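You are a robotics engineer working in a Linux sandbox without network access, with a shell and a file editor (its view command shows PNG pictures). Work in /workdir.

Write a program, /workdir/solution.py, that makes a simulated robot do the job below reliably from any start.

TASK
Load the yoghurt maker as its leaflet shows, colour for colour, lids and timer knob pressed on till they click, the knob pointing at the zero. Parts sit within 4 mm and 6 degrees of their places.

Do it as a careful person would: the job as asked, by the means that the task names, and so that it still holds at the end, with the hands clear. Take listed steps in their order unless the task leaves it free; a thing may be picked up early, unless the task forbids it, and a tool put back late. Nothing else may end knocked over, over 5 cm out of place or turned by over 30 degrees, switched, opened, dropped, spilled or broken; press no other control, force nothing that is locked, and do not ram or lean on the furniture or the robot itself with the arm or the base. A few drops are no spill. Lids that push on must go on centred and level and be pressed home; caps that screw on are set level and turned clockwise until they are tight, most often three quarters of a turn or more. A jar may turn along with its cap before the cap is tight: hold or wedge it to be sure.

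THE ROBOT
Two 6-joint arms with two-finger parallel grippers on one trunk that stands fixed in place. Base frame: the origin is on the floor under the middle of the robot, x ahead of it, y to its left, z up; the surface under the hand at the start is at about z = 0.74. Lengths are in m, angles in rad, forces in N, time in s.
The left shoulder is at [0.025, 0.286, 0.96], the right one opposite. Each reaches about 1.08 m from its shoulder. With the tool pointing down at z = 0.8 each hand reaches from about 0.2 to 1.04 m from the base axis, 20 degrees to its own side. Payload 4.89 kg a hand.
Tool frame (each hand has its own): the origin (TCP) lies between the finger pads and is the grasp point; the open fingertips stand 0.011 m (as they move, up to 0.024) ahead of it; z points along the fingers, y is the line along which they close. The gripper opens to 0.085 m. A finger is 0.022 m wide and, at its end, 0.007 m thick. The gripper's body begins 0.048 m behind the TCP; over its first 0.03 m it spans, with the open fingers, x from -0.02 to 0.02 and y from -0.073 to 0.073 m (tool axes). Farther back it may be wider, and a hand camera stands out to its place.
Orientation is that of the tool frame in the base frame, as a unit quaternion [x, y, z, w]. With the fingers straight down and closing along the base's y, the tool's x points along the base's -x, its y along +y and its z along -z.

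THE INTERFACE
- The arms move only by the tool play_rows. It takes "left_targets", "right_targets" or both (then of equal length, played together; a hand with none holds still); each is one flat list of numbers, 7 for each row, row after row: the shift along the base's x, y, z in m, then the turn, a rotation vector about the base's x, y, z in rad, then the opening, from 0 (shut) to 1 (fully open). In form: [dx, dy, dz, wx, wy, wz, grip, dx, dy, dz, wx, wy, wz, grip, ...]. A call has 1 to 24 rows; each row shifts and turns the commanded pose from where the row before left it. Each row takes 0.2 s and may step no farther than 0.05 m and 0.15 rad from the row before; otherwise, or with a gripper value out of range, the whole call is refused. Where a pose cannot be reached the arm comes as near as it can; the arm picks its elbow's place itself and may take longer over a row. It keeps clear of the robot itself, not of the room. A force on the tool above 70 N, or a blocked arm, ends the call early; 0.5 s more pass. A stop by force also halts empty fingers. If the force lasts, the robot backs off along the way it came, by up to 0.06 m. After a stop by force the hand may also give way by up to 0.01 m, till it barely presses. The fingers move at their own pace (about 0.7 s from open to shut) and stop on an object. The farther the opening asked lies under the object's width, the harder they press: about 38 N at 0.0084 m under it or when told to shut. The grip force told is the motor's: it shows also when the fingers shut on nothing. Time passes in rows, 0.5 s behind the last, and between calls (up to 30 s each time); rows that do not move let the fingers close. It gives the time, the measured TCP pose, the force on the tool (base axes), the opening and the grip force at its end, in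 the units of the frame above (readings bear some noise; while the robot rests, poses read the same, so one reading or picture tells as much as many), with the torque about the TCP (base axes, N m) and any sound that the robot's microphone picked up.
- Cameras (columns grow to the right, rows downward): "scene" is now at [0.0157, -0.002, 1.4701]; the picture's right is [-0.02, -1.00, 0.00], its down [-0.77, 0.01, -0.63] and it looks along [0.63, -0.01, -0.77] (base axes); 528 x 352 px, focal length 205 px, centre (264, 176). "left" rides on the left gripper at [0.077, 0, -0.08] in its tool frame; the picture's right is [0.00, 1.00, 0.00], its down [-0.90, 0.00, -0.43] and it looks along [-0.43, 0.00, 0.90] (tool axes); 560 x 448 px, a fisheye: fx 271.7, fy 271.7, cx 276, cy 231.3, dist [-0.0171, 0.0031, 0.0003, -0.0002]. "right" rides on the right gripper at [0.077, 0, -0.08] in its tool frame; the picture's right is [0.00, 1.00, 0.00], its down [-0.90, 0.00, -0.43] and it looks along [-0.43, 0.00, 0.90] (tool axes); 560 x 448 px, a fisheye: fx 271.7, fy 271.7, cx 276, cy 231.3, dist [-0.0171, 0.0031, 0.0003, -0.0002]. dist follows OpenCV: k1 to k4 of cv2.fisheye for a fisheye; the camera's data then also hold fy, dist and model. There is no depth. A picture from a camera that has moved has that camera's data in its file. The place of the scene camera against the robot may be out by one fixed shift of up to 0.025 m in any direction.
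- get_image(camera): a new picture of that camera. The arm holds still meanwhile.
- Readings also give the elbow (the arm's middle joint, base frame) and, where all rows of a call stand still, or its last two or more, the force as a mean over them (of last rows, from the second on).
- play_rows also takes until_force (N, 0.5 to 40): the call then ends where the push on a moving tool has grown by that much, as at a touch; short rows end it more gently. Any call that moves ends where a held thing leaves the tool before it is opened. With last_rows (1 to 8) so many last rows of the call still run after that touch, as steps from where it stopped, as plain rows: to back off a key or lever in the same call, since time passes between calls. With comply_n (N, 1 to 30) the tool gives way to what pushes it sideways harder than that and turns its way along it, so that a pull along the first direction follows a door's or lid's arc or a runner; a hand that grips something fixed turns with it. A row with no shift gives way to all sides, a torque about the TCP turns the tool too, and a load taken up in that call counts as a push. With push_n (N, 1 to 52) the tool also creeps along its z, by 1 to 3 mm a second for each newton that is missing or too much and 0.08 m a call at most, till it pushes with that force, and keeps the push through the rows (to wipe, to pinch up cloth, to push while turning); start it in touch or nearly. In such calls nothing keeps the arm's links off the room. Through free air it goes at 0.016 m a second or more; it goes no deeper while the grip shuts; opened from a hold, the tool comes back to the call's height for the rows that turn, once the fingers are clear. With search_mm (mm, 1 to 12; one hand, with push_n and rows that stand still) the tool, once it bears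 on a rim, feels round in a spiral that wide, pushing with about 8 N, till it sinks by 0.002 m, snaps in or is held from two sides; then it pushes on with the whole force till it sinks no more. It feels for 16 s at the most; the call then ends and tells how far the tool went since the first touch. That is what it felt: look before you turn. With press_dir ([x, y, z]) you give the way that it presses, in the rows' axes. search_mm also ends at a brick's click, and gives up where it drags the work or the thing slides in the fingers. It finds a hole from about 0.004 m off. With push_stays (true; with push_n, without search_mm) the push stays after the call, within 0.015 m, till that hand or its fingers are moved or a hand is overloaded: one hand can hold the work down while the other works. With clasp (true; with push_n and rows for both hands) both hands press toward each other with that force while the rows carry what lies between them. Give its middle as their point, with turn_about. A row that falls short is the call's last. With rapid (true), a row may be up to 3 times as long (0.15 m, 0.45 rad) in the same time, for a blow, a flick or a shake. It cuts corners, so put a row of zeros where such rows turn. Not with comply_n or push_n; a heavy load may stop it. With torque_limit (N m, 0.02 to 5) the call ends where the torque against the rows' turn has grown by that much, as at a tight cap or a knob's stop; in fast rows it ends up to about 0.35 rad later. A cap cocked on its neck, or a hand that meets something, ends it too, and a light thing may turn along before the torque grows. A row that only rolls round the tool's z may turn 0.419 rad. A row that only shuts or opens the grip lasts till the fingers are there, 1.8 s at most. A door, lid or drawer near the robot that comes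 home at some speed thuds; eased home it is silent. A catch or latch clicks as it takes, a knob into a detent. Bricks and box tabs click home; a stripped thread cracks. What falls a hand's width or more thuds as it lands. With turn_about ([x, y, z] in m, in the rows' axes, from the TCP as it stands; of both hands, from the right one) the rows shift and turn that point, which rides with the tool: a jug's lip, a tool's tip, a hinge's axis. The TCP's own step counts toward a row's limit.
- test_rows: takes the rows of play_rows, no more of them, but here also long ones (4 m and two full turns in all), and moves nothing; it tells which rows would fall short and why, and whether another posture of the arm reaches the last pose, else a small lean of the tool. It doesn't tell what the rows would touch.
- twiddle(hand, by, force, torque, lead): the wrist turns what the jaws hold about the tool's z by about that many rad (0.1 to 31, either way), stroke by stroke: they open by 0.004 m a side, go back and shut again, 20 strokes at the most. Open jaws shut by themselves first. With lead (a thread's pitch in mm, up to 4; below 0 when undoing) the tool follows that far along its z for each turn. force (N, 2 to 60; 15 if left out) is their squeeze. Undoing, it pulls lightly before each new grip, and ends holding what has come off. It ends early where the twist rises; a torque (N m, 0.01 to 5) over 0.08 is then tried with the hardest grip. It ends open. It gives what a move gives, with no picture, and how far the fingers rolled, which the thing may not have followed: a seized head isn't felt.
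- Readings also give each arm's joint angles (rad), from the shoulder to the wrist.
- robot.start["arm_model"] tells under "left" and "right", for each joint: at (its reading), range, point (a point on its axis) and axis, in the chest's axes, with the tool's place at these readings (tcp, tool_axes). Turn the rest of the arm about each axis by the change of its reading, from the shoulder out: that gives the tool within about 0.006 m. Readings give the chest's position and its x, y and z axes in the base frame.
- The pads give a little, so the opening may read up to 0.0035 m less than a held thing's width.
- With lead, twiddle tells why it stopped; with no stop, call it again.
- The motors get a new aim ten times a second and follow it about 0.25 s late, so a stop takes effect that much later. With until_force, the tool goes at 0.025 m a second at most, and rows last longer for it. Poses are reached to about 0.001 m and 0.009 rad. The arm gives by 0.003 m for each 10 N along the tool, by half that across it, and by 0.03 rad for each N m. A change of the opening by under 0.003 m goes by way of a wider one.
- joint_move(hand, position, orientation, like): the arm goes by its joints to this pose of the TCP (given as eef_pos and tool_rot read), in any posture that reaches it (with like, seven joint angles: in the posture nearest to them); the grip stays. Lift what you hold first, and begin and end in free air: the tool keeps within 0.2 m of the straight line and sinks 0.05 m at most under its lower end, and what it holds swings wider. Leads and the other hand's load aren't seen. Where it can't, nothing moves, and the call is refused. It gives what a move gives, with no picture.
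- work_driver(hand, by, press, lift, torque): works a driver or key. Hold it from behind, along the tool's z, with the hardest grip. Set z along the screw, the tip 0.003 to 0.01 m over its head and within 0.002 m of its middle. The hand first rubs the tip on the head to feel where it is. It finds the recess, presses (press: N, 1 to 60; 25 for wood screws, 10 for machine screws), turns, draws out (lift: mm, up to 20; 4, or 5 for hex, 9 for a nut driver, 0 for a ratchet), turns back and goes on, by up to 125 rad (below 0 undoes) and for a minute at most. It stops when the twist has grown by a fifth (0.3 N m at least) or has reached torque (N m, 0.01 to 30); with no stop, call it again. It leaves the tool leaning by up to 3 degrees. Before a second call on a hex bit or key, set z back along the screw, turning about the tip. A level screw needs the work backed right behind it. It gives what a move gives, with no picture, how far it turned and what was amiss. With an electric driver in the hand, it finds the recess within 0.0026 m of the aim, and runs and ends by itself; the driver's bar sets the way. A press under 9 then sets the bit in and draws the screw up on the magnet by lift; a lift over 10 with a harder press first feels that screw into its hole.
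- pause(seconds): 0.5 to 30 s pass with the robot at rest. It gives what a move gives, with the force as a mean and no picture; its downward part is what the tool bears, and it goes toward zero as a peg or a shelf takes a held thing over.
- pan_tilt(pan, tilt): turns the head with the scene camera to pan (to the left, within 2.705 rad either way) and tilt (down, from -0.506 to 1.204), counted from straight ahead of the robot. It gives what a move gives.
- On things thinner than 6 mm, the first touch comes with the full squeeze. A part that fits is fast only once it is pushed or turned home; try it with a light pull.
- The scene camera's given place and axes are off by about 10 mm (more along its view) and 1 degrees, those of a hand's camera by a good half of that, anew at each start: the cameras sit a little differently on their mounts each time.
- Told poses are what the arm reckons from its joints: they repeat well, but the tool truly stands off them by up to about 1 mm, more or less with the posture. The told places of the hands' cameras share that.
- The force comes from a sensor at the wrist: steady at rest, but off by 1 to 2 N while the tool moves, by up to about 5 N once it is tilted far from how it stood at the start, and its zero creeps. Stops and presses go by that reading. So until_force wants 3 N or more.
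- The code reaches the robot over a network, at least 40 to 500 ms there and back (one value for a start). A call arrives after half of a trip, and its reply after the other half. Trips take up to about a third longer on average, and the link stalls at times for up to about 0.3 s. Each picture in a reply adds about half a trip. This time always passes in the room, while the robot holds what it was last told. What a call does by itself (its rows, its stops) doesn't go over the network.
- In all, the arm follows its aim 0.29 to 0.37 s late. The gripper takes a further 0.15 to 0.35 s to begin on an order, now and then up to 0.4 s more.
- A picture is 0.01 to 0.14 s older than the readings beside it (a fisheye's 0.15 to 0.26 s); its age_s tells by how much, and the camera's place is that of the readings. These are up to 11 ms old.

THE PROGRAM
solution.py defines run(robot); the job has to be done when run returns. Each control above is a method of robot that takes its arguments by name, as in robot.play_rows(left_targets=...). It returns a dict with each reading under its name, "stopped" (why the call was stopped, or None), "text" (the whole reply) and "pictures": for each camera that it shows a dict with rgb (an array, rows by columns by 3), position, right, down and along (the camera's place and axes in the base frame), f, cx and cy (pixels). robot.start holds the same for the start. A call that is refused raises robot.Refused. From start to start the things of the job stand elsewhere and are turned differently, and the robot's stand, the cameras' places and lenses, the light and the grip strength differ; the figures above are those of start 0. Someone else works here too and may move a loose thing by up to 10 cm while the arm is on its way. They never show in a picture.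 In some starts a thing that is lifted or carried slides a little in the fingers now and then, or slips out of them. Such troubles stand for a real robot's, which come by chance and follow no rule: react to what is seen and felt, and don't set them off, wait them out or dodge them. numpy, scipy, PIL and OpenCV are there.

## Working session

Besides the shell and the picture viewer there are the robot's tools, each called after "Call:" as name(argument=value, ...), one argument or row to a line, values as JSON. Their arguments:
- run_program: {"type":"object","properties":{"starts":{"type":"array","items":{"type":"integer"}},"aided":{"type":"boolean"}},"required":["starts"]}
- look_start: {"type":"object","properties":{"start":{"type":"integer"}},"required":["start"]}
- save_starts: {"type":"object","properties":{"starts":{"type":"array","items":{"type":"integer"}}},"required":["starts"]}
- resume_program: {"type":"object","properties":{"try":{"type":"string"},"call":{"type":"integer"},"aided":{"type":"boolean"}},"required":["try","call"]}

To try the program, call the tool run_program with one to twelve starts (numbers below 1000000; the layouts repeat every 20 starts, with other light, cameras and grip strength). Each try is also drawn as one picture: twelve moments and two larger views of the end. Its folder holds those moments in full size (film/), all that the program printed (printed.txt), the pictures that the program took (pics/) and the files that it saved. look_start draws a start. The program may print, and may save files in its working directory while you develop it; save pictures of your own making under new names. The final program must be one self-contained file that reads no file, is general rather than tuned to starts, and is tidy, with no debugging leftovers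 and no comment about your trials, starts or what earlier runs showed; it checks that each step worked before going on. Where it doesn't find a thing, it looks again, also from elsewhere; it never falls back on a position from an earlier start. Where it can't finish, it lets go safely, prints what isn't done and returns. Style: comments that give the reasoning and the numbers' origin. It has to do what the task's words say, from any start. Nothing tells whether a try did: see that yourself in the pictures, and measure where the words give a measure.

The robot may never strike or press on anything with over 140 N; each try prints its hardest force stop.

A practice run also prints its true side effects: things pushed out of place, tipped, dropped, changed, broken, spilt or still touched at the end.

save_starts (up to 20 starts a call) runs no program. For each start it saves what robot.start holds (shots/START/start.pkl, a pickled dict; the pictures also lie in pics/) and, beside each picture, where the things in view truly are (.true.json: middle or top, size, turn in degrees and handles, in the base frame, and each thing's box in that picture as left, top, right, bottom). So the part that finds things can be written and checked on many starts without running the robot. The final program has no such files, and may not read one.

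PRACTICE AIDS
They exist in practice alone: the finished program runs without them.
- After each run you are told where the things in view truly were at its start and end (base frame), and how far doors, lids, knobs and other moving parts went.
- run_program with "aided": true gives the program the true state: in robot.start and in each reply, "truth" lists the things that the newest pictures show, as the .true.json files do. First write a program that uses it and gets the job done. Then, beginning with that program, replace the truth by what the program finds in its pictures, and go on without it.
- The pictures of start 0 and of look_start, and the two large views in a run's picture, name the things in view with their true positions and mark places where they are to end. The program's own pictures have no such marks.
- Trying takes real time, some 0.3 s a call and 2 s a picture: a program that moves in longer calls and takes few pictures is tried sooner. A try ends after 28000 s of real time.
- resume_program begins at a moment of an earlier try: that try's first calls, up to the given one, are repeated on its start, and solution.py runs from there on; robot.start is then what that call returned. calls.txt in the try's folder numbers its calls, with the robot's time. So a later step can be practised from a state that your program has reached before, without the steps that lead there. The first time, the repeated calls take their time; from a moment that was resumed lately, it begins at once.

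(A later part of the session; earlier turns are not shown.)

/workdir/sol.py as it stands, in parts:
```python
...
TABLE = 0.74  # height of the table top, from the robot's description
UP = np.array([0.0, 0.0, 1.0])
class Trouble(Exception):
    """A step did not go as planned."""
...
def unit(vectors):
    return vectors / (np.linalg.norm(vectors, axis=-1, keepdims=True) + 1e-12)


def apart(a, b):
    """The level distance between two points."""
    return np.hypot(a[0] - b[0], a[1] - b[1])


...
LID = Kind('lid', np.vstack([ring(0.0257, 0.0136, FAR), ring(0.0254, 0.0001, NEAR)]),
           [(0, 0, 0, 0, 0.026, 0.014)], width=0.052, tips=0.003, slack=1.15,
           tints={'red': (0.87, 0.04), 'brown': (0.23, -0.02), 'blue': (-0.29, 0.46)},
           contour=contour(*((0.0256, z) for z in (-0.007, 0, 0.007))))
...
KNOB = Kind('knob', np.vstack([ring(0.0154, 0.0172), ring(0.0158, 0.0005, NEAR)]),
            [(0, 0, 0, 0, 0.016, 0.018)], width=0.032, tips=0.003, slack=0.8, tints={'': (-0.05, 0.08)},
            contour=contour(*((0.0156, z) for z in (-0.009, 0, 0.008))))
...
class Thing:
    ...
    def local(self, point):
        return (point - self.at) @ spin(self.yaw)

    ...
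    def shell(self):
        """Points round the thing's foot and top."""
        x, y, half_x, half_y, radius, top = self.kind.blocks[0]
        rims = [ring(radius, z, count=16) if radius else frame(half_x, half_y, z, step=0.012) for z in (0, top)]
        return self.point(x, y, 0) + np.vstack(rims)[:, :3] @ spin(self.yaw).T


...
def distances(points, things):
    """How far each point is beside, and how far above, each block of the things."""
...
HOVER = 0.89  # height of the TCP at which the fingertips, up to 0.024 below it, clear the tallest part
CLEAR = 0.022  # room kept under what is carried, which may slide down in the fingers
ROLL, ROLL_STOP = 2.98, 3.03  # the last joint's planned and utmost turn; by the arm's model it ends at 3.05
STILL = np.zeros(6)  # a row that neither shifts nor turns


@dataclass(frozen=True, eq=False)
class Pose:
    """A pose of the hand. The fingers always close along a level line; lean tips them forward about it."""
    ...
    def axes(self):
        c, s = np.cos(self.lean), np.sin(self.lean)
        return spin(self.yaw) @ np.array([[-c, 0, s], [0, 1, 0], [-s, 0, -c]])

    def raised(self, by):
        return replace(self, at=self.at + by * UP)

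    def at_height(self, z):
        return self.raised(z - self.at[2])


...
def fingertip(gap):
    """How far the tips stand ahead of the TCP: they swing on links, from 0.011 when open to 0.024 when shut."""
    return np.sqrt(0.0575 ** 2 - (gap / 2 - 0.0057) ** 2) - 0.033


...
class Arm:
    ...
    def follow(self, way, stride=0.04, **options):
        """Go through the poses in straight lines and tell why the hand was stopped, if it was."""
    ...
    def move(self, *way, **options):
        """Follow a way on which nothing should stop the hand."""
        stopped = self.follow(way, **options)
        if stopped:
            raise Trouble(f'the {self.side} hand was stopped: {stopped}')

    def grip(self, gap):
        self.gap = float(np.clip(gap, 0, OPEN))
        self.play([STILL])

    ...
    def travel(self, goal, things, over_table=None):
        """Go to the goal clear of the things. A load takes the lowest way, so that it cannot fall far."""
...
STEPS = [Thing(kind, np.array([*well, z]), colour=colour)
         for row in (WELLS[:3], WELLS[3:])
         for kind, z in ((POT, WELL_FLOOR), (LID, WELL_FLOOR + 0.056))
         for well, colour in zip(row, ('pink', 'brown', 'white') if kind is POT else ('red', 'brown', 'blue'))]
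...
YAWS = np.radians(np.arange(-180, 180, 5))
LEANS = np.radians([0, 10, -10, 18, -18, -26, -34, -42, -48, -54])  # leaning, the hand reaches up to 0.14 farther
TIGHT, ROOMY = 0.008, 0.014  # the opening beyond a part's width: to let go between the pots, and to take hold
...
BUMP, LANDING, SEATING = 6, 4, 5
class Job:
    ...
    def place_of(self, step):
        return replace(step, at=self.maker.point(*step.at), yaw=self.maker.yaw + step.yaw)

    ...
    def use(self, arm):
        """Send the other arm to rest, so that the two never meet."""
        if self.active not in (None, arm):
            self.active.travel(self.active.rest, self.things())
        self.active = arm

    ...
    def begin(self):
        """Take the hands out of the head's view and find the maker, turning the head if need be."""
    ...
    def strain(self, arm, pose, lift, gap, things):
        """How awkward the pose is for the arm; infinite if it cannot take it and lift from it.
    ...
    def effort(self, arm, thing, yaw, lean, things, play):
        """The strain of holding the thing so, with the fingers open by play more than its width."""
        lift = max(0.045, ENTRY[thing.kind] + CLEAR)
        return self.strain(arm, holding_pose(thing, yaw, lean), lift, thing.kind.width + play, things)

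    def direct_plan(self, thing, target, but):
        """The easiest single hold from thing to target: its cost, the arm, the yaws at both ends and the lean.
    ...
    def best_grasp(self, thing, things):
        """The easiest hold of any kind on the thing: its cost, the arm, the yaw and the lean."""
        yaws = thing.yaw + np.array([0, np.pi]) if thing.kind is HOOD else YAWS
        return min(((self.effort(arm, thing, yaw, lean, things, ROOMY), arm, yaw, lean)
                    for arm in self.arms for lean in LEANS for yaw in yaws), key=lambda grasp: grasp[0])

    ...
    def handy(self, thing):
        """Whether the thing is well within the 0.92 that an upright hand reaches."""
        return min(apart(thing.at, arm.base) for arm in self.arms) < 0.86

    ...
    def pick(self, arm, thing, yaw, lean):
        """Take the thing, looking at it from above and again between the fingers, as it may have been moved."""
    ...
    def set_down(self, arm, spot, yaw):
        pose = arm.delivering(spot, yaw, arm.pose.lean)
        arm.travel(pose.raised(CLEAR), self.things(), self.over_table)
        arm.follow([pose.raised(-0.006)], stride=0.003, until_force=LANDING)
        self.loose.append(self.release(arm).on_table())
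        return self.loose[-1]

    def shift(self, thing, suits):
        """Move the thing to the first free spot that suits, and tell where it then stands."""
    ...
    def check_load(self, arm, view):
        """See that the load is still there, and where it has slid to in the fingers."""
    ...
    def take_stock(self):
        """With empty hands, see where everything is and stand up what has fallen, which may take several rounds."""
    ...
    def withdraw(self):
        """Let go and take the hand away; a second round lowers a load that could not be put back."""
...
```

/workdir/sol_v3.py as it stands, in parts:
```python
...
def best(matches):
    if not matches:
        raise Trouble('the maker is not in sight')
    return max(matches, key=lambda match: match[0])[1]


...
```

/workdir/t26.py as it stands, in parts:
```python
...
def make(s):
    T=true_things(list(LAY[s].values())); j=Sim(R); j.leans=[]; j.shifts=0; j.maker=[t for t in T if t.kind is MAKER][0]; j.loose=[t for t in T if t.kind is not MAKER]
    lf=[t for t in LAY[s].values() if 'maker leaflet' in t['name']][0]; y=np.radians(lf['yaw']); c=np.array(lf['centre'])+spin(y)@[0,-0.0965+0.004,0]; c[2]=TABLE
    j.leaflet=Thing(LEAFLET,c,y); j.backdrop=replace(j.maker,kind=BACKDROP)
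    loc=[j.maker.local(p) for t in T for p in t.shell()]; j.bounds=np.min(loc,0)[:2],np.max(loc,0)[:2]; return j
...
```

```bash
cd /workdir; sed -n 860,1332p sol.py; cat x_test.py; cat build.py
```

```text
                self.use(None)
                views = []
        raise Trouble('the maker cannot be found')

    def measure_maker(self, overviews):
        """Search all of the hands' reach for the maker, then calibrate each hand's camera on it."""
        self.maker = best_maker([match for view in overviews for match in search(
            [view], MAKER, [0.6, 0, TABLE], 0.35, np.radians(np.arange(0, 360, 4)), 0.004)])
        self.backdrop = replace(self.maker, kind=BACKDROP)
        for arm in self.arms:
            views = [self.look_from(arm, 0, -0.03, 0.32)]
            self.maker = best_maker(sightings(views[0], self.maker, 0.08, 8)).on_table()
            views += [self.look_from(arm, *spot) for spot in (
                (0.04, 0.0, 0.24, 1.2), (0.0, -0.04, 0.24, 2.4), (-0.05, -0.02, 0.3, 1.6),
                (-0.04, 0.02, 0.24, -0.6), (0.05, -0.03, 0.28, -1.5), (0.0, 0.03, 0.24, -2.4))]
            arm.mount, self.maker = calibrate(views, self.maker)
            # The white console gives the colour cast of this camera and this light.
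            console = self.maker.point(0, SHAFT[1], 0) + frame(0.11, 0.018, CONSOLE)[:, :3] @ spin(self.maker.yaw).T
            arm.cast += tint(views, console)
        self.backdrop = replace(self.maker, kind=BACKDROP)

    def survey(self):
        """Find all that is on the table; a part that is missing is also sought lying down."""
        views = []
        for spots in VIEWPOINTS:
            for arm in sorted(self.arms, key=lambda a: a is not self.active):
                arm.grip(OPEN)
                views += [self.look_from(arm, -arm.sign * x, y, 0.31) for x, y in spots]
            self.recognise(views)
            if self.leaflet and not self.missing():
                break
        if self.bounds is None:
            local = [self.backdrop.local(point) for thing in (self.maker, *self.loose) for point in thing.shell()]
            self.bounds = np.min(local, 0)[:2], np.max(local, 0)[:2]
        for part in self.missing():
            self.look_for(part, views)

    def missing(self):
        wanted = [step for step in STEPS if step not in self.done]
        for thing in self.loose + [fallen.part for fallen in self.fallen]:
            wanted.remove(next(step for step in wanted if str(step) == str(thing)))
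        return wanted

    def recognise(self, views):
        """Find the leaflet, the maker, which may have been moved by 0.1, and the parts that stand on the table."""
        self.loose, self.fallen = [], []
        behind = self.backdrop.point(0, 0.36, 0)  # the strip between the parts and the wall
        for _, leaflet in search(views, LEAFLET, behind, 0.14, around(self.backdrop.yaw, 4, 2), 0.004, 0.35)[:1]:
            self.leaflet = leaflet
        rough = best_maker(search(views, MAKER, self.maker.at, 0.12, around(self.maker.yaw, 30, 2), least=0.2))
        self.maker = fit(views, rough, 'xyr', [replace(step, at=rough.point(*step.at)) for step in self.done])[0]
        for kind in (POT, HOOD, LID, KNOB):  # the tall ones first, as their feet could pass for the flat ones
            wanted = [step.colour for step in STEPS if step.kind is kind and step not in self.done]
            found = self.find(views, kind, len(wanted))
            if kind is KNOB:
                found = [replace(knob, yaw=red_bar(nearest_first(views, knob)[0], knob)[0]) for knob in found]
            if kind in (POT, LID) and found:
                found = self.coloured(views, found, wanted)
            for thing in found:
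                if overturned(views, thing, self.things()):
                    self.fallen.append(Fallen(thing, thing.at + kind.height / 2 * UP, -UP))
                else:
                    self.loose.append(thing)

    def find(self, views, kind, count):
        """Up to count things of the kind, on free table within 0.45 of the maker."""
        if not count:
            return []
        yaws, cell = (around(0, 90, 3), 0.003) if kind is HOOD else ((0.0,), 0.002)
        taken = self.things()
        roughs = [thing for _, thing in search(views, kind, self.maker.point(0, 0.06, 0), 0.45, yaws, cell, 0.25)
                  if distances(thing.at[None], taken)[0].min() > 0.01]
        fits = sorted((fit(views, rough, 'xyr' if kind is HOOD else 'xy') for rough in roughs[:count + 6]),
                      key=lambda item: -item[1])
        return [thing for thing, share in fits[:count] if share > 0.46]  # chance edges fit less than half

    def coloured(self, views, found, colours):
        """The things with the colours shared out among them, which is safer than judging each alone."""
        kind = found[0].kind
        face = np.vstack([ring(radius, kind.outline[0, 2], count=12)[:, :3] for radius in (0.005, 0.01, 0.015)])
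        tints = [tint(views, thing.at + face, [t for t in self.things() + found if t is not thing]) for thing in found]
        costs = [[np.sum((seen - kind.tints[colour]) ** 2) for colour in colours] for seen in tints]
        return [replace(found[i], colour=colours[j]) for i, j in zip(*linear_sum_assignment(costs))]

    def look_for(self, part, views):
        """Look for a missing part lying any way round, on the table or on other things."""
        (left, front), (right, back) = self.bounds[0] - 0.03, self.bounds[1] + 0.03
        lowest = HOOD.tips if part.kind is HOOD else part.kind.thickness / 2
        points = np.mgrid[left:right:0.007, front:back:0.007, lowest:lowest + 0.12:0.007].reshape(3, -1).T
        points = self.backdrop.at + points @ spin(self.backdrop.yaw).T
        sunk = TRAY - WELL_FLOOR if part.kind in (POT, LID) else 0  # these may stick in a well
        solids = [replace(self.maker, at=self.maker.at - sunk * UP), *self.things()[1:]]
        for view, twin in product(views, solids):
            if str(twin) == str(part):
                view.cover(twin.shell())
        fallen, score = find_fallen(views, part, points, solids)
        if score > 0.26:  # what other things' edges make up by chance stays under a quarter
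            self.fallen.append(fallen)

    def refind(self, view, thing, span, drops=(0.0,)):
        """The thing's exact place from one close picture, in which a third of its outline has to fit."""
        seen, share = locate(view, thing, span, drops)
        if share < 0.33:
            raise Trouble(f'the {thing} is not where it should be')
        return replace(seen, yaw=red_bar(view, seen)[0]) if thing.kind is KNOB else seen

    # Choosing a hold

    def strain(self, arm, pose, lift, gap, things):
        """How awkward the pose is for the arm; infinite if it cannot take it and lift from it.

        The weights rank the drawbacks: worst is less than 15 mm of room, then less than 25 mm of reach to spare,
        then a lean, a last joint near its stop and a change of hands.
        """
        over = pose.at_height(max(HOVER, pose.at[2] + lift))
        (reach, roll, _), (reach_over, _, _) = arm.posture(pose), arm.posture(over)
        reach = min(reach, reach_over)
        if reach < 0.004 or roll < 0.005:
            return np.inf
        body = arm.body(pose, gap)
        room = (np.maximum(*distances(body, things)) - body[:, 3:]).min(0)
        if room.min() < 0.001 or arm.headroom(pose) < 0:
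            return np.inf
        return (4 * np.sum(np.maximum(1 - room / 0.015, 0) ** 2) + 3 * max(1 - reach / 0.025, 0) ** 2
                + 2 * abs(pose.lean) + 0.1 * (ROLL - roll) + max(0.75 - roll / 0.3, 0) + 0.3 * (arm is not self.active))

    def effort(self, arm, thing, yaw, lean, things, play):
        """The strain of holding the thing so, with the fingers open by play more than its width."""
        lift = max(0.045, ENTRY[thing.kind] + CLEAR)
        return self.strain(arm, holding_pose(thing, yaw, lean), lift, thing.kind.width + play, things)

    def direct_plan(self, thing, target, but):
        """The easiest single hold from thing to target: its cost, the arm, the yaws at both ends and the lean.

        A round part may be turned freely on the way; the knob and the hood have to end turned as their targets.
        What is pressed on needs an upright hand, and so does the look at a pot in the fingers.
        """
        things, plans = self.things(but), [(np.inf,)]
        keyed = thing.kind in (KNOB, HOOD)
        yaws = thing.yaw + np.array([0, np.pi]) if thing.kind is HOOD else YAWS
        ends = yaws + (target.yaw - thing.yaw) if keyed else yaws
        for arm, lean in product(self.arms, LEANS[:5] if thing.kind is HOOD else (0.0,)):
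            take = np.array([self.effort(arm, thing, yaw, lean, things, ROOMY) for yaw in yaws])
            # The camera is wanted over the maker's middle, so that it sees the wells past the load.
            put = np.array([self.effort(arm, target, yaw, lean, things, TIGHT)
                            + 8 * apart(target.at - CAMERA_AHEAD * spin(yaw)[:, 0], self.maker.at) for yaw in ends])
            i, j = ((take + put).argmin(),) * 2 if keyed else (take.argmin(), put.argmin())
            plans.append((take[i] + put[j], arm, yaws[i], ends[j], lean))
        return min(plans, key=lambda plan: plan[0])

    def best_grasp(self, thing, things):
        """The easiest hold of any kind on the thing: its cost, the arm, the yaw and the lean."""
        yaws = thing.yaw + np.array([0, np.pi]) if thing.kind is HOOD else YAWS
        return min(((self.effort(arm, thing, yaw, lean, things, ROOMY), arm, yaw, lean)
                    for arm in self.arms for lean in LEANS for yaw in yaws), key=lambda grasp: grasp[0])

    def free_spots(self, thing, others):
        """Places for the thing, well within the table; the near ones with 35 mm of room for fingers come first."""
        (left, front), (right, back) = self.bounds[0] + 0.07, self.bounds[1] - 0.07
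        spots = [replace(thing, at=self.backdrop.point(x, y, 0))
                 for x in np.arange(left, right, 0.02) for y in np.arange(front, back, 0.02)]
        shells = np.vstack([other.shell() for other in others])
        rooms = [min(distances(spot.shell(), others)[0].min(), distances(shells, [spot])[0].min()) for spot in spots]
        costs = [apart(spot.at, thing.at) + 10 * max(0.035 - room, 0) for spot, room in zip(spots, rooms)]
        return [spots[i] for i in np.argsort(costs) if rooms[i] > 0.012]

    def handy(self, thing):
        """Whether the thing is well within the 0.92 that an upright hand reaches."""
        return min(apart(thing.at, arm.base) for arm in self.arms) < 0.86

    # Handling upright parts

    def pick(self, arm, thing, yaw, lean):
        """Take the thing, looking at it from above and again between the fingers, as it may have been moved."""
        self.use(arm)
        arm.grip(thing.kind.width + ROOMY)
        pose = holding_pose(thing, yaw, lean)
        arm.travel(pose.at_height(max(HOVER, pose.at[2] + 0.06)), self.things())
        seen = self.refind(arm.look(), thing, 0.012)
        if thing.kind is HOOD:
            yaw += wrap(seen.yaw - thing.yaw)
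        pose = holding_pose(seen, yaw, lean)
        arm.move(pose.at_height(arm.pose.at[2]))
        arm.move(pose, stride=0.01, until_force=BUMP)
        seen = self.refind(arm.look(), seen, 0.006)
        if apart(holding_pose(seen, yaw, lean).at, pose.at) > 0.001:
            arm.move(holding_pose(seen, yaw, lean))
        across = pose.axes[:, 1]  # along this line the closing fingers centre the thing
        centred = replace(seen, at=seen.at + across * ((arm.pose.at - seen.at) @ across))
        self.close_on(arm, centred, thing.kind.width, 0.003)
        self.loose.remove(thing)
        self.origin = seen, yaw
        arm.move(arm.pose.raised(0.015), stride=0.01)

    def close_on(self, arm, thing, width, doubt):
        """Grip with the full squeeze, and check the opening, which reads 1 mm less as the pads give."""
        arm.grip(width - 0.012)
        if abs(arm.reading('finger_gap') - width + 0.001) > doubt:
            raise Trouble(f'the fingers did not close on the {thing}')
        arm.hold(thing)

    def release(self, arm, play=TIGHT):
        """Open the fingers, rise straight off the load and tell where it was left."""
        thing = arm.carried()
        arm.grip(arm.reading('finger_gap') + play)
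        arm.load = self.origin = None
        arm.move(arm.pose.at_height(max(HOVER, arm.pose.at[2] + 0.05)), stride=0.02)
        return thing

    def set_down(self, arm, spot, yaw):
        pose = arm.delivering(spot, yaw, arm.pose.lean)
        arm.travel(pose.raised(CLEAR), self.things(), self.over_table)
        arm.follow([pose.raised(-0.006)], stride=0.003, until_force=LANDING)
        self.loose.append(self.release(arm).on_table())
        return self.loose[-1]

    def shift(self, thing, suits):
        """Move the thing to the first free spot that suits, and tell where it then stands."""
        things = self.things(thing)
        cost, arm, yaw, lean = self.best_grasp(thing, things)
        turns = (0.0,) if thing.kind is HOOD else around(0, 60, 10)
        for spot in self.free_spots(thing, things) if cost < np.inf else ():
            cost, turn = min((self.effort(arm, spot, yaw + turn, lean, things, TIGHT) + abs(turn), turn)
                             for turn in turns)
            spot = replace(spot, yaw=spot.yaw + turn)
            if cost < np.inf and suits(spot):
                self.pick(arm, thing, yaw, lean)
                return self.set_down(arm, spot, yaw + turn)
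        raise Trouble(f'the {thing} cannot be shifted')

    def bring_near(self, thing, target):
        """Fetch a thing that no upright hand gets at, first moving aside a part that is in the way."""
        if np.isinf(self.best_grasp(thing, self.things(thing))[0]):
            for other in sorted(self.loose, key=lambda other: apart(other.at, thing.at))[1:]:
                rest = self.things(thing, other)
                if self.best_grasp(thing, rest)[0] < np.inf:
                    # A cost of 6 is a steep lean with room to spare.
                    self.shift(other, lambda spot: self.handy(spot) and self.best_grasp(thing, [*rest, spot])[0] < 6)
                    break
        return self.shift(thing, lambda spot: self.handy(spot) and self.direct_plan(spot, target, thing)[0] < np.inf)

    def check_load(self, arm, view):
        """See that the load is still there, and where it has slid to in the fingers."""
        held = arm.carried()
        seen = self.refind(view, held, 0.007, (0, 0.004, 0.008, 0.012))
        if held.kind in (POT, HOOD) and apart(seen.at, held.at) < 0.008:
            # Their small tops tell the distance poorly. So of the line of sight, the point is taken that lies
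            # nearest to a plain slide downward.
            sight = seen.at + held.kind.height * UP - view.at
            seen = replace(seen, at=seen.at + sight * ((held.at - seen.at)[:2] @ sight[:2]) / (sight[:2] @ sight[:2]))
        arm.hold(seen)
        if held.kind is not HOOD:
            view.cover(seen.shell())

    def check_maker(self, view):
        """Measure the maker in the same picture as the load, so that the arm's own errors cancel."""
        matches = search([view], MAKER, self.maker.at, 0.016, around(self.maker.yaw, 4, 1), least=0.1)
        roughs = [self.maker, *(rough for _, rough in matches[:1])]
        maker, share = max((fit([view], rough, 'xyr', self.things()[2:]) for rough in roughs), key=lambda item: item[1])
        if share < 0.35:
            raise Trouble('the maker is not where it was')
        self.maker = maker

    def insert(self, arm, step, yaw, lean):
        """Bring the load to its place, seat it and let go."""
        kind, target = step.kind, self.place_of(step)
        pose = arm.unwound(arm.delivering(target, yaw, lean))
        # From 0.87 up the camera has the whole tray in view.
        arm.travel(pose.at_height(max(0.87, pose.at[2] + ENTRY[kind] + CLEAR)), self.things(), self.over_table)
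        view = arm.look()
        self.check_load(arm, view)
        self.check_maker(view)
        target, yaw = self.place_of(step), pose.yaw
        if kind in (KNOB, HOOD):
            error = wrap(target.yaw - arm.load.yaw - yaw)
            yaw += error if kind is KNOB else wrap(2 * error) / 2  # the hood fits either way round
        pose = arm.delivering(target, arm.within_roll(replace(pose, yaw=yaw), ROLL_STOP).yaw, lean)
        arm.move(pose.at_height(arm.pose.at[2]))
        self.seat(arm, step, pose)
        self.release(arm)
        if kind in (POT, HOOD):  # these give no click, so they are checked by eye
            self.refind(arm.look(), target, 0.004)
        self.done.append(step)
        if kind is KNOB:  # once it has clicked it is fast on its shaft, and must not be forced round
            error = abs(wrap(red_bar(arm.look(), target)[0] - target.yaw))
            if error > KNOB_TOLERANCE:
                self.faults.append(f'the knob points {np.degrees(error):.0f} degrees off the zero')

    def seat(self, arm, step, pose):
        """Lower the load to the pose, slowly from just before it engages, and press it home.

        In a press the hand gives way to a sideways push above the force sensor's 2 N of doubt, so that the
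        parts' chamfers centre the load instead of shoving the maker.
        """
        def short():
            return arm.pose.at[2] - pose.at[2]

        arm.clicked = False
        arm.follow([pose.raised(min(ENTRY[step.kind], TRAY - WELL_FLOOR) + 0.004)], stride=0.01, until_force=BUMP)
        if step.kind is KNOB:  # it turns freely on its shaft till it clicks, in the last 2 mm
            arm.follow([pose.raised(0.005)], stride=0.003, until_force=SEATING)
            self.aim_pointer(arm, self.place_of(step))
            pose = arm.pose.at_height(pose.at[2])
        arm.follow([pose.raised(-0.005)], stride=0.003, until_force=SEATING)
        clicks = step.kind in (LID, KNOB)
        for force in (10, 18):  # no more than the pads hold by friction, about 20 N
            if clicks and not arm.clicked:
                arm.play([STILL] * 6, push_n=force, comply_n=2)
        if step.kind is POT and short() > 0.004:
            arm.play([STILL] * 12, push_n=10, comply_n=2)
        # A load that has slid in the fingers leaves the hand a little high; on the tray's top it is 0.022 short.
        if not clicks and short() > 0.015:
            arm.play([STILL] * 2, push_n=10, search_mm=6, press_dir=[0, 0, -1])
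        if short() > 0.015 or (clicks and not arm.clicked):
            raise Trouble(f'the {step} did not go home')

    def aim_pointer(self, arm, target):
        """Turn the held knob to the zero, as it may have twisted in the fingers since the last look."""
        for _ in range(4):
            seen = self.refind(arm.look(), arm.carried(), 0.007, (0, 0.004))
            error = wrap(target.yaw - seen.yaw)
            if abs(error) < KNOB_TOLERANCE / 2.5 or arm.clicked:
                return
            arm.hold(seen)
            arm.move(arm.within_roll(arm.delivering(seen, arm.pose.yaw + error, 0.0), ROLL_STOP))
        raise Trouble('the knob cannot be turned to the zero')

    def do(self, step):
        """Put in whichever of the fitting parts is the easiest to handle."""
        target = self.place_of(step)
        options = [thing for thing in self.loose if str(thing) == str(step)]
        if not options:
            raise Trouble(f'no {step} stands ready')
        if step.kind is HOOD:
            target = replace(target, yaw=options[0].yaw + wrap(2 * (target.yaw - options[0].yaw)) / 2)
        plan, thing = min(((self.direct_plan(t, target, t), t) for t in options),
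                          key=lambda option: (option[0][0], apart(option[1].at, target.at)))
        if np.isinf(plan[0]):
            thing = self.bring_near(thing, target)
            plan = self.direct_plan(thing, target, thing)
            if np.isinf(plan[0]):
                raise Trouble(f'no hand can bring the {thing} to its place')
        _, arm, yaw, end, lean = plan
        self.pick(arm, thing, yaw, lean)
        self.insert(arm, step, end, lean)

    # Standing up what has fallen

    def fallen_grasps(self, fallen):
        """Holds on a fallen part, each with its width and with the leans (and their costs) at which to let go.

        Held across its axis, a part is stood up by a change of lean. Where the hand cannot lean so far, the part
        is, at a high cost, only laid on its side, or a pot is taken by its ends and moved into the open; a later
        round then stands it up. Deep holds and small leans cost least.
        """
        kind, axis = fallen.part.kind, fallen.axis
        for yaw in YAWS:
            ahead, across, _ = spin(yaw).T
            askew, tilt = abs(axis @ across), np.arctan2(axis @ ahead, axis[2])
            if askew < (0.05 if kind is HOOD else 0.3):
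                width, cost = kind.width, 8 * askew
                # Laying the axis level is all that the hood's handle needs, and of no use for a lid.
                turns = [(tilt - np.sign(tilt) * np.pi / 2, 0 if kind is HOOD else 25)] * (kind is not LID)
                turns += [(tilt, 0), (tilt - np.sign(tilt) * 2 * np.pi, 0)] * (kind is not HOOD)
            elif askew > 0.98 and kind is POT:
                width, cost, turns = kind.height, 0, [(0, 22)]
            else:
                continue
            for lean, depth in product(np.radians(np.arange(-70, 46, 5)), (0.01, 0.003, -0.002, -0.005)):
                z = Pose(fallen.middle, yaw, lean).axes[:, 2]
                tips = fallen.middle + depth * z
                tips[2] = max(tips[2], TABLE + 0.003 + 0.011 * abs(np.sin(lean)))
                ends = [(cost + extra - 100 * depth + 8 * abs(lean + turn - end) + 2 * abs(end), end)
                        for turn, extra in turns for end in np.radians(np.arange(-70, 56, 5))
                        if abs(lean + turn - end) < kind.slack]
                if ends:
                    yield Pose(tips - fingertip(width) * z, yaw, lean), width, ends

    def plan_rescue(self, fallen):
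        """The cheapest hold with a free spot to go to: the arm, the pose to take, the width, the pose to let go."""
        things, kind, bulk = self.things(fallen), fallen.part.kind, fallen.bulk()
        plans = []
        for (take, width, ends), arm in product(self.fallen_grasps(fallen), self.arms):
            strain = self.strain(arm, take, 0.1, width + ROOMY, things)
            plans += [(cost + strain, arm, take, width, lean) for cost, lean in ends if strain < np.inf]
        spots, tried = self.free_spots(replace(bulk, yaw=self.maker.yaw), things)[:60:4], set()
        for _, arm, take, width, lean in sorted(plans, key=lambda plan: plan[0]):
            if (arm, lean) in tried:
                continue
            tried.add((arm, lean))
            offset = (take.at - fallen.middle) @ take.axes
            height = 0.09 if kind is HOOD else bulk.kind.height / 2 - 0.004  # of the handle's or the part's middle
            yaws = take.yaw + self.maker.yaw - bulk.yaw + np.array([0, np.pi]) if kind is HOOD else YAWS[::3]
            puts = [Pose(spot.at + height * UP + Pose(spot.at, yaw, lean).axes @ offset, yaw, lean)
                    for spot in spots for yaw in yaws]
            # A hand that lies low may stop up to 25 mm short, to keep its housing off the table.
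            puts = [put.raised(np.clip(0.001 - arm.headroom(put), 0, 0.025)) for put in puts]
            strains = [self.strain(arm, put, 0.1, width + ROOMY, things) + 5 * apart(put.at, take.at) for put in puts]
            if min(strains, default=np.inf) < np.inf:
                return arm, take, width, puts[np.argmin(strains)]
        raise Trouble(f'the fingers cannot get at the fallen {fallen.part}')

    def rescue(self, fallen):
        arm, take, width, put = self.plan_rescue(fallen)
        things, bulk = self.things(fallen), fallen.bulk()
        self.use(arm)
        arm.grip(width + ROOMY)
        arm.travel(take.at_height(max(HOVER, take.at[2] + 0.06)), self.things())
        arm.move(take, stride=0.01, until_force=BUMP)
        self.close_on(arm, bulk, width, 0.006)
        self.fallen.remove(fallen)
        arm.travel(put.raised(CLEAR), things, self.over_table)
        arm.follow([put.raised(-min(0.025, arm.headroom(put)))], stride=0.003, until_force=LANDING)
        self.release(arm, ROOMY)

    # The course of the job

    def let_go(self):
        """Put back what the fingers still hold, or failing that lower it till it rests, and rise clear."""
        arm = self.active
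        if arm.load and arm.reading('finger_gap') > arm.gap + 0.005:  # empty fingers would have closed further
            if self.origin:
                origin, self.origin = self.origin, None
                self.set_down(arm, *origin)
            else:
                arm.follow([arm.pose.at_height(TABLE + 0.02)], stride=0.005, until_force=LANDING)
        arm.load = self.origin = None
        arm.grip(arm.reading('finger_gap') + TIGHT)
        arm.follow([arm.pose.at_height(max(HOVER, arm.pose.at[2]))], stride=0.02)

    def take_stock(self):
        """With empty hands, see where everything is and stand up what has fallen, which may take several rounds."""
        self.let_go()
        self.survey()
        for _ in range(3):
            if self.fallen:
                self.rescue(self.fallen[0])
                self.survey()

    def persist(self, step):
        for attempt in range(ATTEMPTS):
            try:
                if attempt or not self.done:
                    self.take_stock()
                return self.do(step)
            except Trouble as trouble:
                print(f'Trouble on the way to putting in the {step}: {trouble}.')
        raise Trouble(f'the {step} could not be put in')

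    def withdraw(self):
        """Let go and take the hand away; a second round lowers a load that could not be put back."""
        for _ in range(2):
            try:
                if self.active:
                    self.let_go()
                return self.use(None)
            except Trouble as trouble:
                print(f'Trouble in withdrawing: {trouble}.')
        self.faults.append(f'the {self.active.side} hand is still over the table')

    def work(self):
        try:
            self.begin()
            for step in STEPS:  # they build on each other, so none is skipped
                self.persist(step)
        except Trouble as trouble:
            self.faults += [str(trouble), 'still out: ' + ', '.join(str(s) for s in STEPS if s not in self.done)]
        self.withdraw()
        print(f'Not done: {"; ".join(self.faults)}.' if self.faults else 'The yoghurt maker is loaded.')


def run(robot):
    Job(robot).work()

def setup(job):
    """Practice only: park a blue lid beside the leaflet's corner, and misalign the knob before it is lowered."""
    stock, load, state = job.take_stock, job.check_load, {}
    def take_stock():
        stock()
        if state.get('parked') or abs(job.maker.at[1]-0.096)>0.01: return
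        state['parked']=True
        lid=max((t for t in job.loose if str(t)=='blue lid'),key=lambda t:t.at[0]); spot=replace(lid,at=np.array([1.037,0.129,TABLE])); th=job.things(lid)
        _,arm,yaw,lean=job.best_grasp(spot,th)
        y0=min(YAWS,key=lambda y:job.effort(arm,lid,y,lean,th,ROOMY))
        job.pick(arm,lid,y0,lean); job.set_down(arm,spot,yaw); print('parked',arm.side,round(np.degrees(lean))); stock()
    def check_load(arm,view):
        load(arm,view)
        if arm.load.kind is KNOB: arm.load=replace(arm.load,yaw=arm.load.yaw+np.radians(12 if job.maker.at[1]>0.05 else -14))
    job.take_stock, job.check_load = take_stock, check_load
import sys
s=open('sol.py').read(); m=sys.argv[1]
if m!='final': s+=open('devtail.py').read()
for f in sys.argv[2:]: s+=open(f).read()
open('solution.py','w').write(s)
```

```bash
cd /workdir; cat devtail.py; sed -n 1,60p t26.py; sed -n 1,70p t22.py; ls runs | tail -5
```

```text
# ======================= development wrapper =======================
import pickle, traceback, time as _time, sys as _sys
KINDS={'yoghurt pot':POT,'pot lid':LID,'timer knob':KNOB,'clear hood':HOOD,'yoghurt maker':MAKER}
def true_things(truth):
    out=[]
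    for t in (truth['things'] if isinstance(truth,dict) else truth or []):
        for n,k in KINDS.items():
            if t['name'].endswith(n) and 'centre' in t:
                yaw=np.radians(t['yaw'])+(np.pi if k is KNOB else 0); c=np.array(t['centre'],float)
                at=c-[0,0,t['size'][2]/2]
                if k is MAKER: at=np.array([*(c+spin(yaw)@[0,0.027,0])[:2],TABLE])
                th=Thing(k,at,yaw,t['name'].split()[0] if k in(POT,LID) else ''); object.__setattr__(th,'tilt',t.get('tilt',0)); out.append(th)
    return out
def plain(t): return t and (t.kind.name,t.at.tolist(),float(t.yaw),t.colour)
LOOK_LEAF=False
class Spy:
    Refused=Exception
    def __init__(s,robot): s.r=robot; s.start=robot.start; s.n=0; s.log=[]; s.truth=true_things(robot.start.get('truth')); s.known={}; s.job=None; s.Refused=robot.Refused; s.calls=[]
    def __getattr__(s,name):
        def call(**kw):
            r=getattr(s.r,name)(**kw); s.n+=1
            f=_sys._getframe(1); stack=[]
            while f: stack.append(f.f_code.co_name); f=f.f_back
            stack=[x for x in stack if x not in('call','send','play','follow','move','look','work','run','<module>','<listcomp>')][:3]
            if name=='get_image':
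                s.truth=true_things(r.get('truth')); arm=s.job.active
                if 'survey' in stack: s.calls+=[f'   # odd {t} {t.at.round(3)} tilt {t.tilt}' for t in s.truth if t.tilt>4 or (t.at[2]>0.743 and not any(x.kind is t.kind and np.linalg.norm(s.job.place_of(x).at-t.at)<0.004 for x in s.job.done))]
                s.log.append(dict(n=s.n,cam=kw['camera'],stack=stack,truth=r.get('truth'),mount=arm and arm.mount,cast=arm and arm.cast.copy(),pose=arm and (arm.pose.at,arm.pose.yaw,arm.pose.lean),gap=arm and arm.reading('finger_gap'),
                    load=plain(arm and arm.carried()),maker=plain(s.job.maker),done=[STEPS.index(x) for x in s.job.done],loose=[plain(t) for t in s.job.loose]))
            elif name=='test_rows':
                if 'every row' not in r['text']: s.calls.append('   # TEST FAIL '+'/'.join(stack)+' '+r['text'][:200]); print('test:',r['text'][:110])
            elif name=='play_rows':
                h='left' if 'left_targets' in kw else 'right'
                heard=[l for l in r['text'].split('\n') if 'heard' in l]
                s.calls.append(f"{s.n} t={r['time']:.0f} {h[0]} {'/'.join(stack)} rows={len(kw[h+'_targets'])//7} {[(k,v) for k,v in kw.items() if 'targets' not in k]} pos={r[h+'_eef_pos']} F={r[h+'_wrist_force']} gap={r[h+'_finger_gap']} {r[h+'_grasp_force']} q={np.round(r[h+'_joint angles'],1)[[0,3,4,5,6]]} {r['stopped'] or ''} {heard or ''}")
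            return r
        return call
def near(spy,thing):
    c=[t for t in spy.truth if t.kind is thing.kind]
    return min(c,key=lambda t:np.linalg.norm(t.at-thing.at)) if c else None
def diff(a,b): return f'{np.round((a.at-b.at)*1000,1)}'+(f' {np.degrees(wrap(2*(a.yaw-b.yaw))/2 if a.kind is HOOD else wrap(a.yaw-b.yaw)):.1f}deg' if a.kind in(HOOD,KNOB,MAKER) else '')
class Dev(Job):
    def note(s,*a): s.robot.calls.append('   # '+' '.join(map(str,a)))
    def look_from(s,*a):
        v=super().look_from(*a); v.truth=s.robot.truth; return v
    def begin(s):
        super().begin()
        if LOOK_LEAF:
            a=s.active; p=Pose(s.maker.point(0,0.1,0.24),s.maker.yaw+np.pi/2,0.55)
            while a.posture(p)[0]<0.02: p=replace(p,at=p.at+0.01*(a.base-p.at)*[1,1,0])
            a.travel(p,s.things()); a.look()
    def take_stock(s):
        s.note('RECOVER'); super().take_stock()
    def rescue(s,f):
        s.note('RESCUE',f.part); pr=s.plan_rescue
        def plan(f):
            a,take,w,put=r=pr(f); print(' rescue',f.part,a.side,w,round(np.degrees(take.lean)),round(np.degrees(put.lean))); return r
        s.plan_rescue=plan
        try: super().rescue(f)
        finally: del s.plan_rescue
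    def check_load(s,arm,view):
        super().check_load(arm,view); e=arm.carried(); t=near(s.robot,e)
        if t and np.linalg.norm(t.at-e.at)>0.003: s.note('VISION FAIL load',diff(e,t))
    def do(s,step):
        s.note('=====',STEPS.index(step),step); return super().do(step)
    def recognise(s,views):
        super().recognise(views); T=[]
        for v in views:
            for t in v.truth:
                if t.kind is not MAKER and not any(o.kind is t.kind and apart(o.at,t.at)<0.01 for o in T): T.append(t)
        s.note('survey',len(views),'views; loose',len(s.loose),'done',len(s.done))
        for l in s.loose if T else ():
            t=min([t for t in T if t.kind is l.kind],key=lambda t:apart(t.at,l.at),default=None)
            if t is None or t.colour!=l.colour or np.linalg.norm(t.at-l.at)>0.005: s.note('FAIL recognise',l,l.at.round(3),t,t and diff(l,t))
    def refind(s,view,thing,span,drops=(0.0,)):
        t=near(s.robot,thing); e=None
        try: e=super().refind(view,thing,span,drops); return e
        finally:
            s.note('refind',thing,'prior-true',t and diff(thing,t),'est-true',e and t and diff(e,t),'tilt',t and t.tilt,'share %.2f'%LAST[0])
            if t and len(drops)>1 and (np.linalg.norm(t.at-thing.at)>0.003 or t.tilt>2): print('slid',len(s.done),thing,diff(t,thing),t.tilt)
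            if t and ((e and (apart(e.at,t.at)>(0.008 if len(drops)>1 else 0.003))) or (not e and np.linalg.norm(t.at-thing.at)<span)): s.note('VISION FAIL')
    def check_maker(s,view):
        m=s.maker; t=near(s.robot,m); super().check_maker(view)
        s.note('maker change',diff(s.maker,m),'est-true',t and diff(s.maker,t))
_ff=find_fallen
def find_fallen(views,part,*a):
    f,sc=_ff(views,part,*a); T=[t for v in views for t in v.truth if t.kind is part.kind]
    mid=lambda t:t.at+(0.09 if t.kind is HOOD else t.kind.height/2)*UP
    t=min(T,key=lambda t:np.linalg.norm(mid(t)-f.middle),default=None)
    print('fallen',part,'%.2f'%sc,f.middle.round(3),f.axis.round(2),t and (((f.middle-mid(t))*1000).round(),t.tilt)); return f,sc
LAST=[0]; _locate=locate
def locate(*a):
    r=_locate(*a); LAST[0]=r[1]; return r
def run(robot):
    spy=Spy(robot); job=spy.job=Dev(spy); t0=_time.time()
    if 'setup' in globals(): setup(job)
    try: job.work()
    except Exception: print(traceback.format_exc()[-300:])
    print('done',len(job.done),'calls',spy.n,'pics',len(spy.log),'fails',sum('FAIL' in c for c in spy.calls),'wall',round(_time.time()-t0),'cpu',round(_time.process_time()))
    pickle.dump(spy.log,open('log.pkl','wb')); open('trace.txt','w').write('\n'.join(spy.calls))
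# whole job planned offline on every layout, and random moves, with the measured leaflet
import pickle,sys
exec(open('off.py').read())
LAY=pickle.load(open('layouts.pkl','rb'))
class R:
    start=pickle.load(open('shots/10/start.pkl','rb')); Refused=Exception
class Sim(Job):
    def pick(s,arm,thing,yaw,lean): s.loose.remove(thing); s.active=arm; s.leans.append(round(np.degrees(lean)))
    def set_down(s,arm,spot,yaw): s.loose.append(spot); s.shifts+=1; return spot
    def insert(s,arm,step,*a): s.done.append(step)
def make(s):
    T=true_things(list(LAY[s].values())); j=Sim(R); j.leans=[]; j.shifts=0; j.maker=[t for t in T if t.kind is MAKER][0]; j.loose=[t for t in T if t.kind is not MAKER]
    lf=[t for t in LAY[s].values() if 'maker leaflet' in t['name']][0]; y=np.radians(lf['yaw']); c=np.array(lf['centre'])+spin(y)@[0,-0.0965+0.004,0]; c[2]=TABLE
    j.leaflet=Thing(LEAFLET,c,y); j.backdrop=replace(j.maker,kind=BACKDROP)
    loc=[j.maker.local(p) for t in T for p in t.shell()]; j.bounds=np.min(loc,0)[:2],np.max(loc,0)[:2]; return j
if __name__=='__main__':
  for s in sorted(LAY)[int(sys.argv[1])::2]:
    j=make(s)
    try:
        for st in STEPS: j.do(st)
    except Trouble as e: print('FAIL',e)
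    print(s,j.shifts,[l for l in j.leans if l],flush=True)
  j=make(10); j.done=STEPS[:11]; j.loose=[t for t in j.loose if t.kind in(KNOB,HOOD)]+[Thing(LID,np.array([1.037,0.129,TABLE]),0,'blue')]; j.do(STEPS[11]); print(j.leans)
import pickle,sys,time
exec(open('off.py').read())
LAY=pickle.load(open('layouts.pkl','rb'))
class R:
    start=pickle.load(open('shots/10/start.pkl','rb')); Refused=Exception
def leaf_kind(x0,y0,half=0.21,m=0.0):
    return Kind('leaflets',np.zeros((0,7)),[(x,y+0.585+0.5*rise,h,0.585,0,rise+0.04) for x,y,h in ((x0,y0-m,half+m),(0.8,0.315,0.4)) for rise in np.arange(0,0.25,0.04)]+[(1.0,0,0.45,0.5,0,0.06)])
class Sim(Job):
    def pick(s,arm,thing,yaw,lean): s.loose.remove(thing); s.active=arm; s.leans.append(round(np.degrees(lean)))
    def set_down(s,arm,spot,yaw): s.loose.append(spot); return spot
    def insert(s,*a): pass
def trial(things,maker,kind,step,bounds,moved):
    j=Sim(R); j.leans=[]; j.maker=maker; j.backdrop=replace(maker,kind=kind); j.done=STEPS[:step]; j.loose=list(things); j.bounds=bounds
    try: j.do(STEPS[step]); return True
    except Trouble as e: return False
if __name__=='__main__':
  part=int(sys.argv[1]); N=int(sys.argv[2]); rng=np.random.default_rng(part); out=[]
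  for s in sorted(LAY)[part::2]:
    T=true_things(list(LAY[s].values())); maker=[t for t in T if t.kind is MAKER][0]; parts=[t for t in T if t.kind is not MAKER]
    lf=[t for t in LAY[s].values() if 'maker leaflet' in t['name']][0]; lx,ly,_=maker.local(np.array(lf['centre'])); ly-=0.0965
    real=replace(maker,kind=leaf_kind(lx,ly))
    loc=[maker.local(p) for t in T for p in t.shell()]; bounds=np.min(loc,0)[:2],np.max(loc,0)[:2]
    left=list(parts)
    for i,step in enumerate(STEPS):
        opts=[t for t in left if str(t)==str(step)]
        th=min(opts,key=lambda t:apart(t.at,maker.point(*step.at))); left.remove(th)
        others=[t for t in left if str(t)!=str(step)] if len(opts)==1 else None
        if len(opts)>1: continue   # a twin would be taken instead; count it at its own step
        for k in range(N):
            for _ in range(200):
                a=rng.uniform(0,2*np.pi); d=rng.uniform(0.04,0.1); mv=replace(th,at=th.at+d*np.array([np.cos(a),np.sin(a),0]))
                L=np.array([maker.local(p) for p in mv.shell()])
                if distances(mv.shell(),left+[maker,real])[0].min()>0.008 and distances(np.vstack([o.shell() for o in left+[maker]]),[mv])[0].min()>0.008 and L[:,1].min()>-0.2 and L[:,0].min()>-0.42: break
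            else: continue
            ok=trial(left+[mv],maker,BACKDROP,i,bounds,mv); ok2=ok or trial(left+[mv],maker,leaf_kind(lx,ly,m=0.005),i,bounds,mv)
            out.append((s,i,ok,ok2,mv.at))
            if not ok: print(s,i,step,ok2,mv.at[:2].round(3),maker.local(mv.at)[:2].round(3),round(min(apart(mv.at,[0.06,k*0.42]) for k in(1,-1)),3),flush=True)
  print(len(out),sum(not o[2] for o in out),sum(not o[3] for o in out))
  pickle.dump(out,open(f'mc{part}.pkl','wb'))
037_start205
037_start206
037_start207
037_start208
037_start209
```

```bash
cd /workdir; cp sol.py sol_v6.py; python3 - <<'E'
s=open('sol.py').read()
old=s[s.index("    def bring_near(self, thing, target):"):s.index("    def check_load(self, arm, view):")]
new='''    def drag(self, thing):
        """Pull a flat part 0.04 nearer, with the shut fingertips pressed on its top, and tell where it then stands.

        They need only get 0.01 inside its rim, and the hand can lie lower than for a grip, which gains 0.03 of reach.
        """
        arm = min(self.arms, key=lambda a: apart(a.base, thing.at))
        way, things = unit((arm.base - thing.at) * [1, 1, 0]), self.things(thing)
        spot = replace(thing, at=thing.at + 0.04 * way)
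        touch = thing.at + (thing.kind.width / 2 - 0.01) * way + thing.kind.height * UP
        corner = [-0.011, 0, fingertip(0)]  # the fingertips' lower edge, in the tool frame
        pose = min((Pose(touch - Pose(touch, yaw, lean).axes @ corner, yaw, lean)
                    for yaw, lean in product(YAWS, np.radians(np.arange(-68, -49, 3)))),
                   key=lambda pose: self.strain(arm, pose, 0, 0, things))
        if np.isinf(self.strain(arm, pose, 0, 0, things)) or distances(spot.shell(), things)[0].min() < 0.003:
            raise Trouble(f'the {thing} is out of reach')
        self.use(arm)
        arm.grip(0)
        arm.travel(pose.raised(CLEAR), self.things())
        arm.follow([pose.raised(-0.005)], stride=0.003, until_force=LANDING)
        arm.move(replace(arm.pose, at=arm.pose.at + spot.at - thing.at), stride=0.005, push_n=BUMP, press_dir=DOWN)
        arm.move(arm.pose.at_height(HOVER))
        self.loose[self.loose.index(thing)] = spot
        return spot

    def bring_near(self, thing, target):
        """Fetch a thing that no upright hand gets at, first moving aside a part that is in the way."""
        if np.isinf(self.best_grasp(thing, self.things(thing))[0]):
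            for other in sorted(self.loose, key=lambda other: apart(other.at, thing.at))[1:]:
                rest = self.things(thing, other)
                if self.best_grasp(thing, rest)[0] < np.inf:
                    # A cost of 6 is a steep lean with room to spare.
                    self.shift(other, lambda spot: self.handy(spot) and self.best_grasp(thing, [*rest, spot])[0] < 6)
                    break
            else:
                thing = self.drag(thing) if thing.kind in (LID, KNOB) else thing  # a taller part would tip over
        return self.shift(thing, lambda spot: self.handy(spot) and self.direct_plan(spot, target, thing)[0] < np.inf)

'''
s=s.replace(old,new)
s=s.replace("STILL = np.zeros(6)  # a row that neither shifts nor turns\n","STILL = np.zeros(6)  # a row that neither shifts nor turns\nDOWN = [0, 0, -1]  # the way to press, whatever the hand's lean\n")
s=s.replace("search_mm=6, press_dir=[0, 0, -1])","search_mm=6, press_dir=DOWN)")
open('sol.py','w').write(s)
E
cat > x_drag.py <<'E'

def setup(job):
    """Practice only: park a lid, then the knob, beyond the grip's reach and fetch it again."""
    def park(name,far):
        t=max((t for t in job.loose if str(t)==name),key=lambda t:t.at[0]); th=job.things(t); best=(np.inf,)
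        for arm in job.arms:
            for a in np.radians(np.arange(-50,50,1.5)):
                d=np.array([np.cos(a),np.sin(a),0]); b=np.array([*arm.base[:2],TABLE])
                s0,s1=replace(t,at=b+1.068*d),replace(t,at=b+far*d); L=job.backdrop.local(s1.at)
                if min(apart(s1.at,x.base) for x in job.arms)<far-1e-3 or L[1]>0.36 or L[1]<-0.1 or distances(s1.shell(),th)[0].min()<0.02: continue
                c=min((job.effort(arm,s0,y,l,th,ROOMY),y,l) for y in YAWS for l in LEANS[-3:])
                if c[0]<best[0]: best=(*c,arm,s0,s1,d)
        if np.isinf(best[0]): print('no parking'); return
        _,yaw,lean,arm,s0,s1,d=best
        y0=min(YAWS,key=lambda y:job.effort(arm,t,y,lean,th,ROOMY))
        if np.isinf(job.effort(arm,t,y0,lean,th,ROOMY)): print('no pick'); return
        job.pick(arm,t,y0,lean); t=job.set_down(arm,s0,yaw)
        arm.grip(0); lean=np.radians(-54)
        def at(c): 
            tip=c-d*(t.kind.width/2)+0.003*UP; return Pose(tip-Pose(tip,yaw,lean).axes@[-0.011,0,fingertip(0)]-0.008*d,yaw,lean)
        p=at(s0.at-0.012*d); arm.travel(p.raised(0.03),job.things()); arm.move(p,stride=0.005,until_force=BUMP); arm.move(at(s1.at),stride=0.003); arm.move(p); arm.move(p.at_height(HOVER))
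        job.take_stock()
        t=min((x for x in job.loose if str(x)==name),key=lambda x:apart(x.at,s1.at)); print('parked',t,t.at.round(3),round(apart(t.at,arm.base),3),job.best_grasp(t,job.things(t))[0])
        step=next(s for s in STEPS if str(s)==name)
        for k in range(2):
            try: t=job.bring_near(t,job.place_of(step)); print('fetched',t.at.round(3)); break
            except Trouble as e:
                print('trouble',e); job.take_stock(); t=min((x for x in job.loose if str(x)==name),key=lambda x:apart(x.at,s1.at)); print(' now',round(apart(t.at,arm.base),3))
    def work():
        job.begin(); job.take_stock()
        for name,far in(('blue lid',1.105),('knob',1.098)):
            try: park(name,far)
            except Trouble as e: print('T',e); job.take_stock()
        job.withdraw()
    job.work=work
E
cat > t33.py <<'E'
exec(open('t26.py').read().split("if __name__")[0])
for s in (1,3,10,12):
    j=make(s); t=max((t for t in j.loose if str(t)=='blue lid'),key=lambda t:t.at[0]); th=j.things(t); n=[]
    for arm in j.arms:
        for a in np.radians(np.arange(-50,50,1.5)):
            d=np.array([np.cos(a),np.sin(a),0]); b=np.array([*arm.base[:2],TABLE]); s1=replace(t,at=b+1.105*d); L=j.backdrop.local(s1.at)
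            if min(apart(s1.at,x.base) for x in j.arms)<1.104 or L[1]>0.36 or L[1]<-0.1 or distances(s1.shell(),th)[0].min()<0.02: continue
            n.append((arm.side,s1.at[:2].round(2).tolist(),L[:2].round(2).tolist()))
    print(s,len(n),n[:1],n[-1:],j.arms[0].base)
E
python3 t33.py; python3 build.py log x_drag.py
```

```text
1 10 [('left', [1.09, 0.02], [0.34, 0.27])] [('right', [1.08, -0.01], [0.35, 0.26])] [0.0602 0.4201 0.9601]
3 5 [('left', [1.09, 0.02], [0.34, 0.32])] [('right', [1.08, -0.01], [0.35, 0.31])] [0.0602 0.4201 0.9601]
10 5 [('left', [1.12, 0.1], [0.35, 0.35])] [('right', [1.08, -0.01], [0.4, 0.26])] [0.0602 0.4201 0.9601]
12 5 [('right', [1.15, -0.23], [0.5, 0.24])] [('right', [1.08, -0.01], [0.3, 0.36])] [0.0602 0.4201 0.9601]
```

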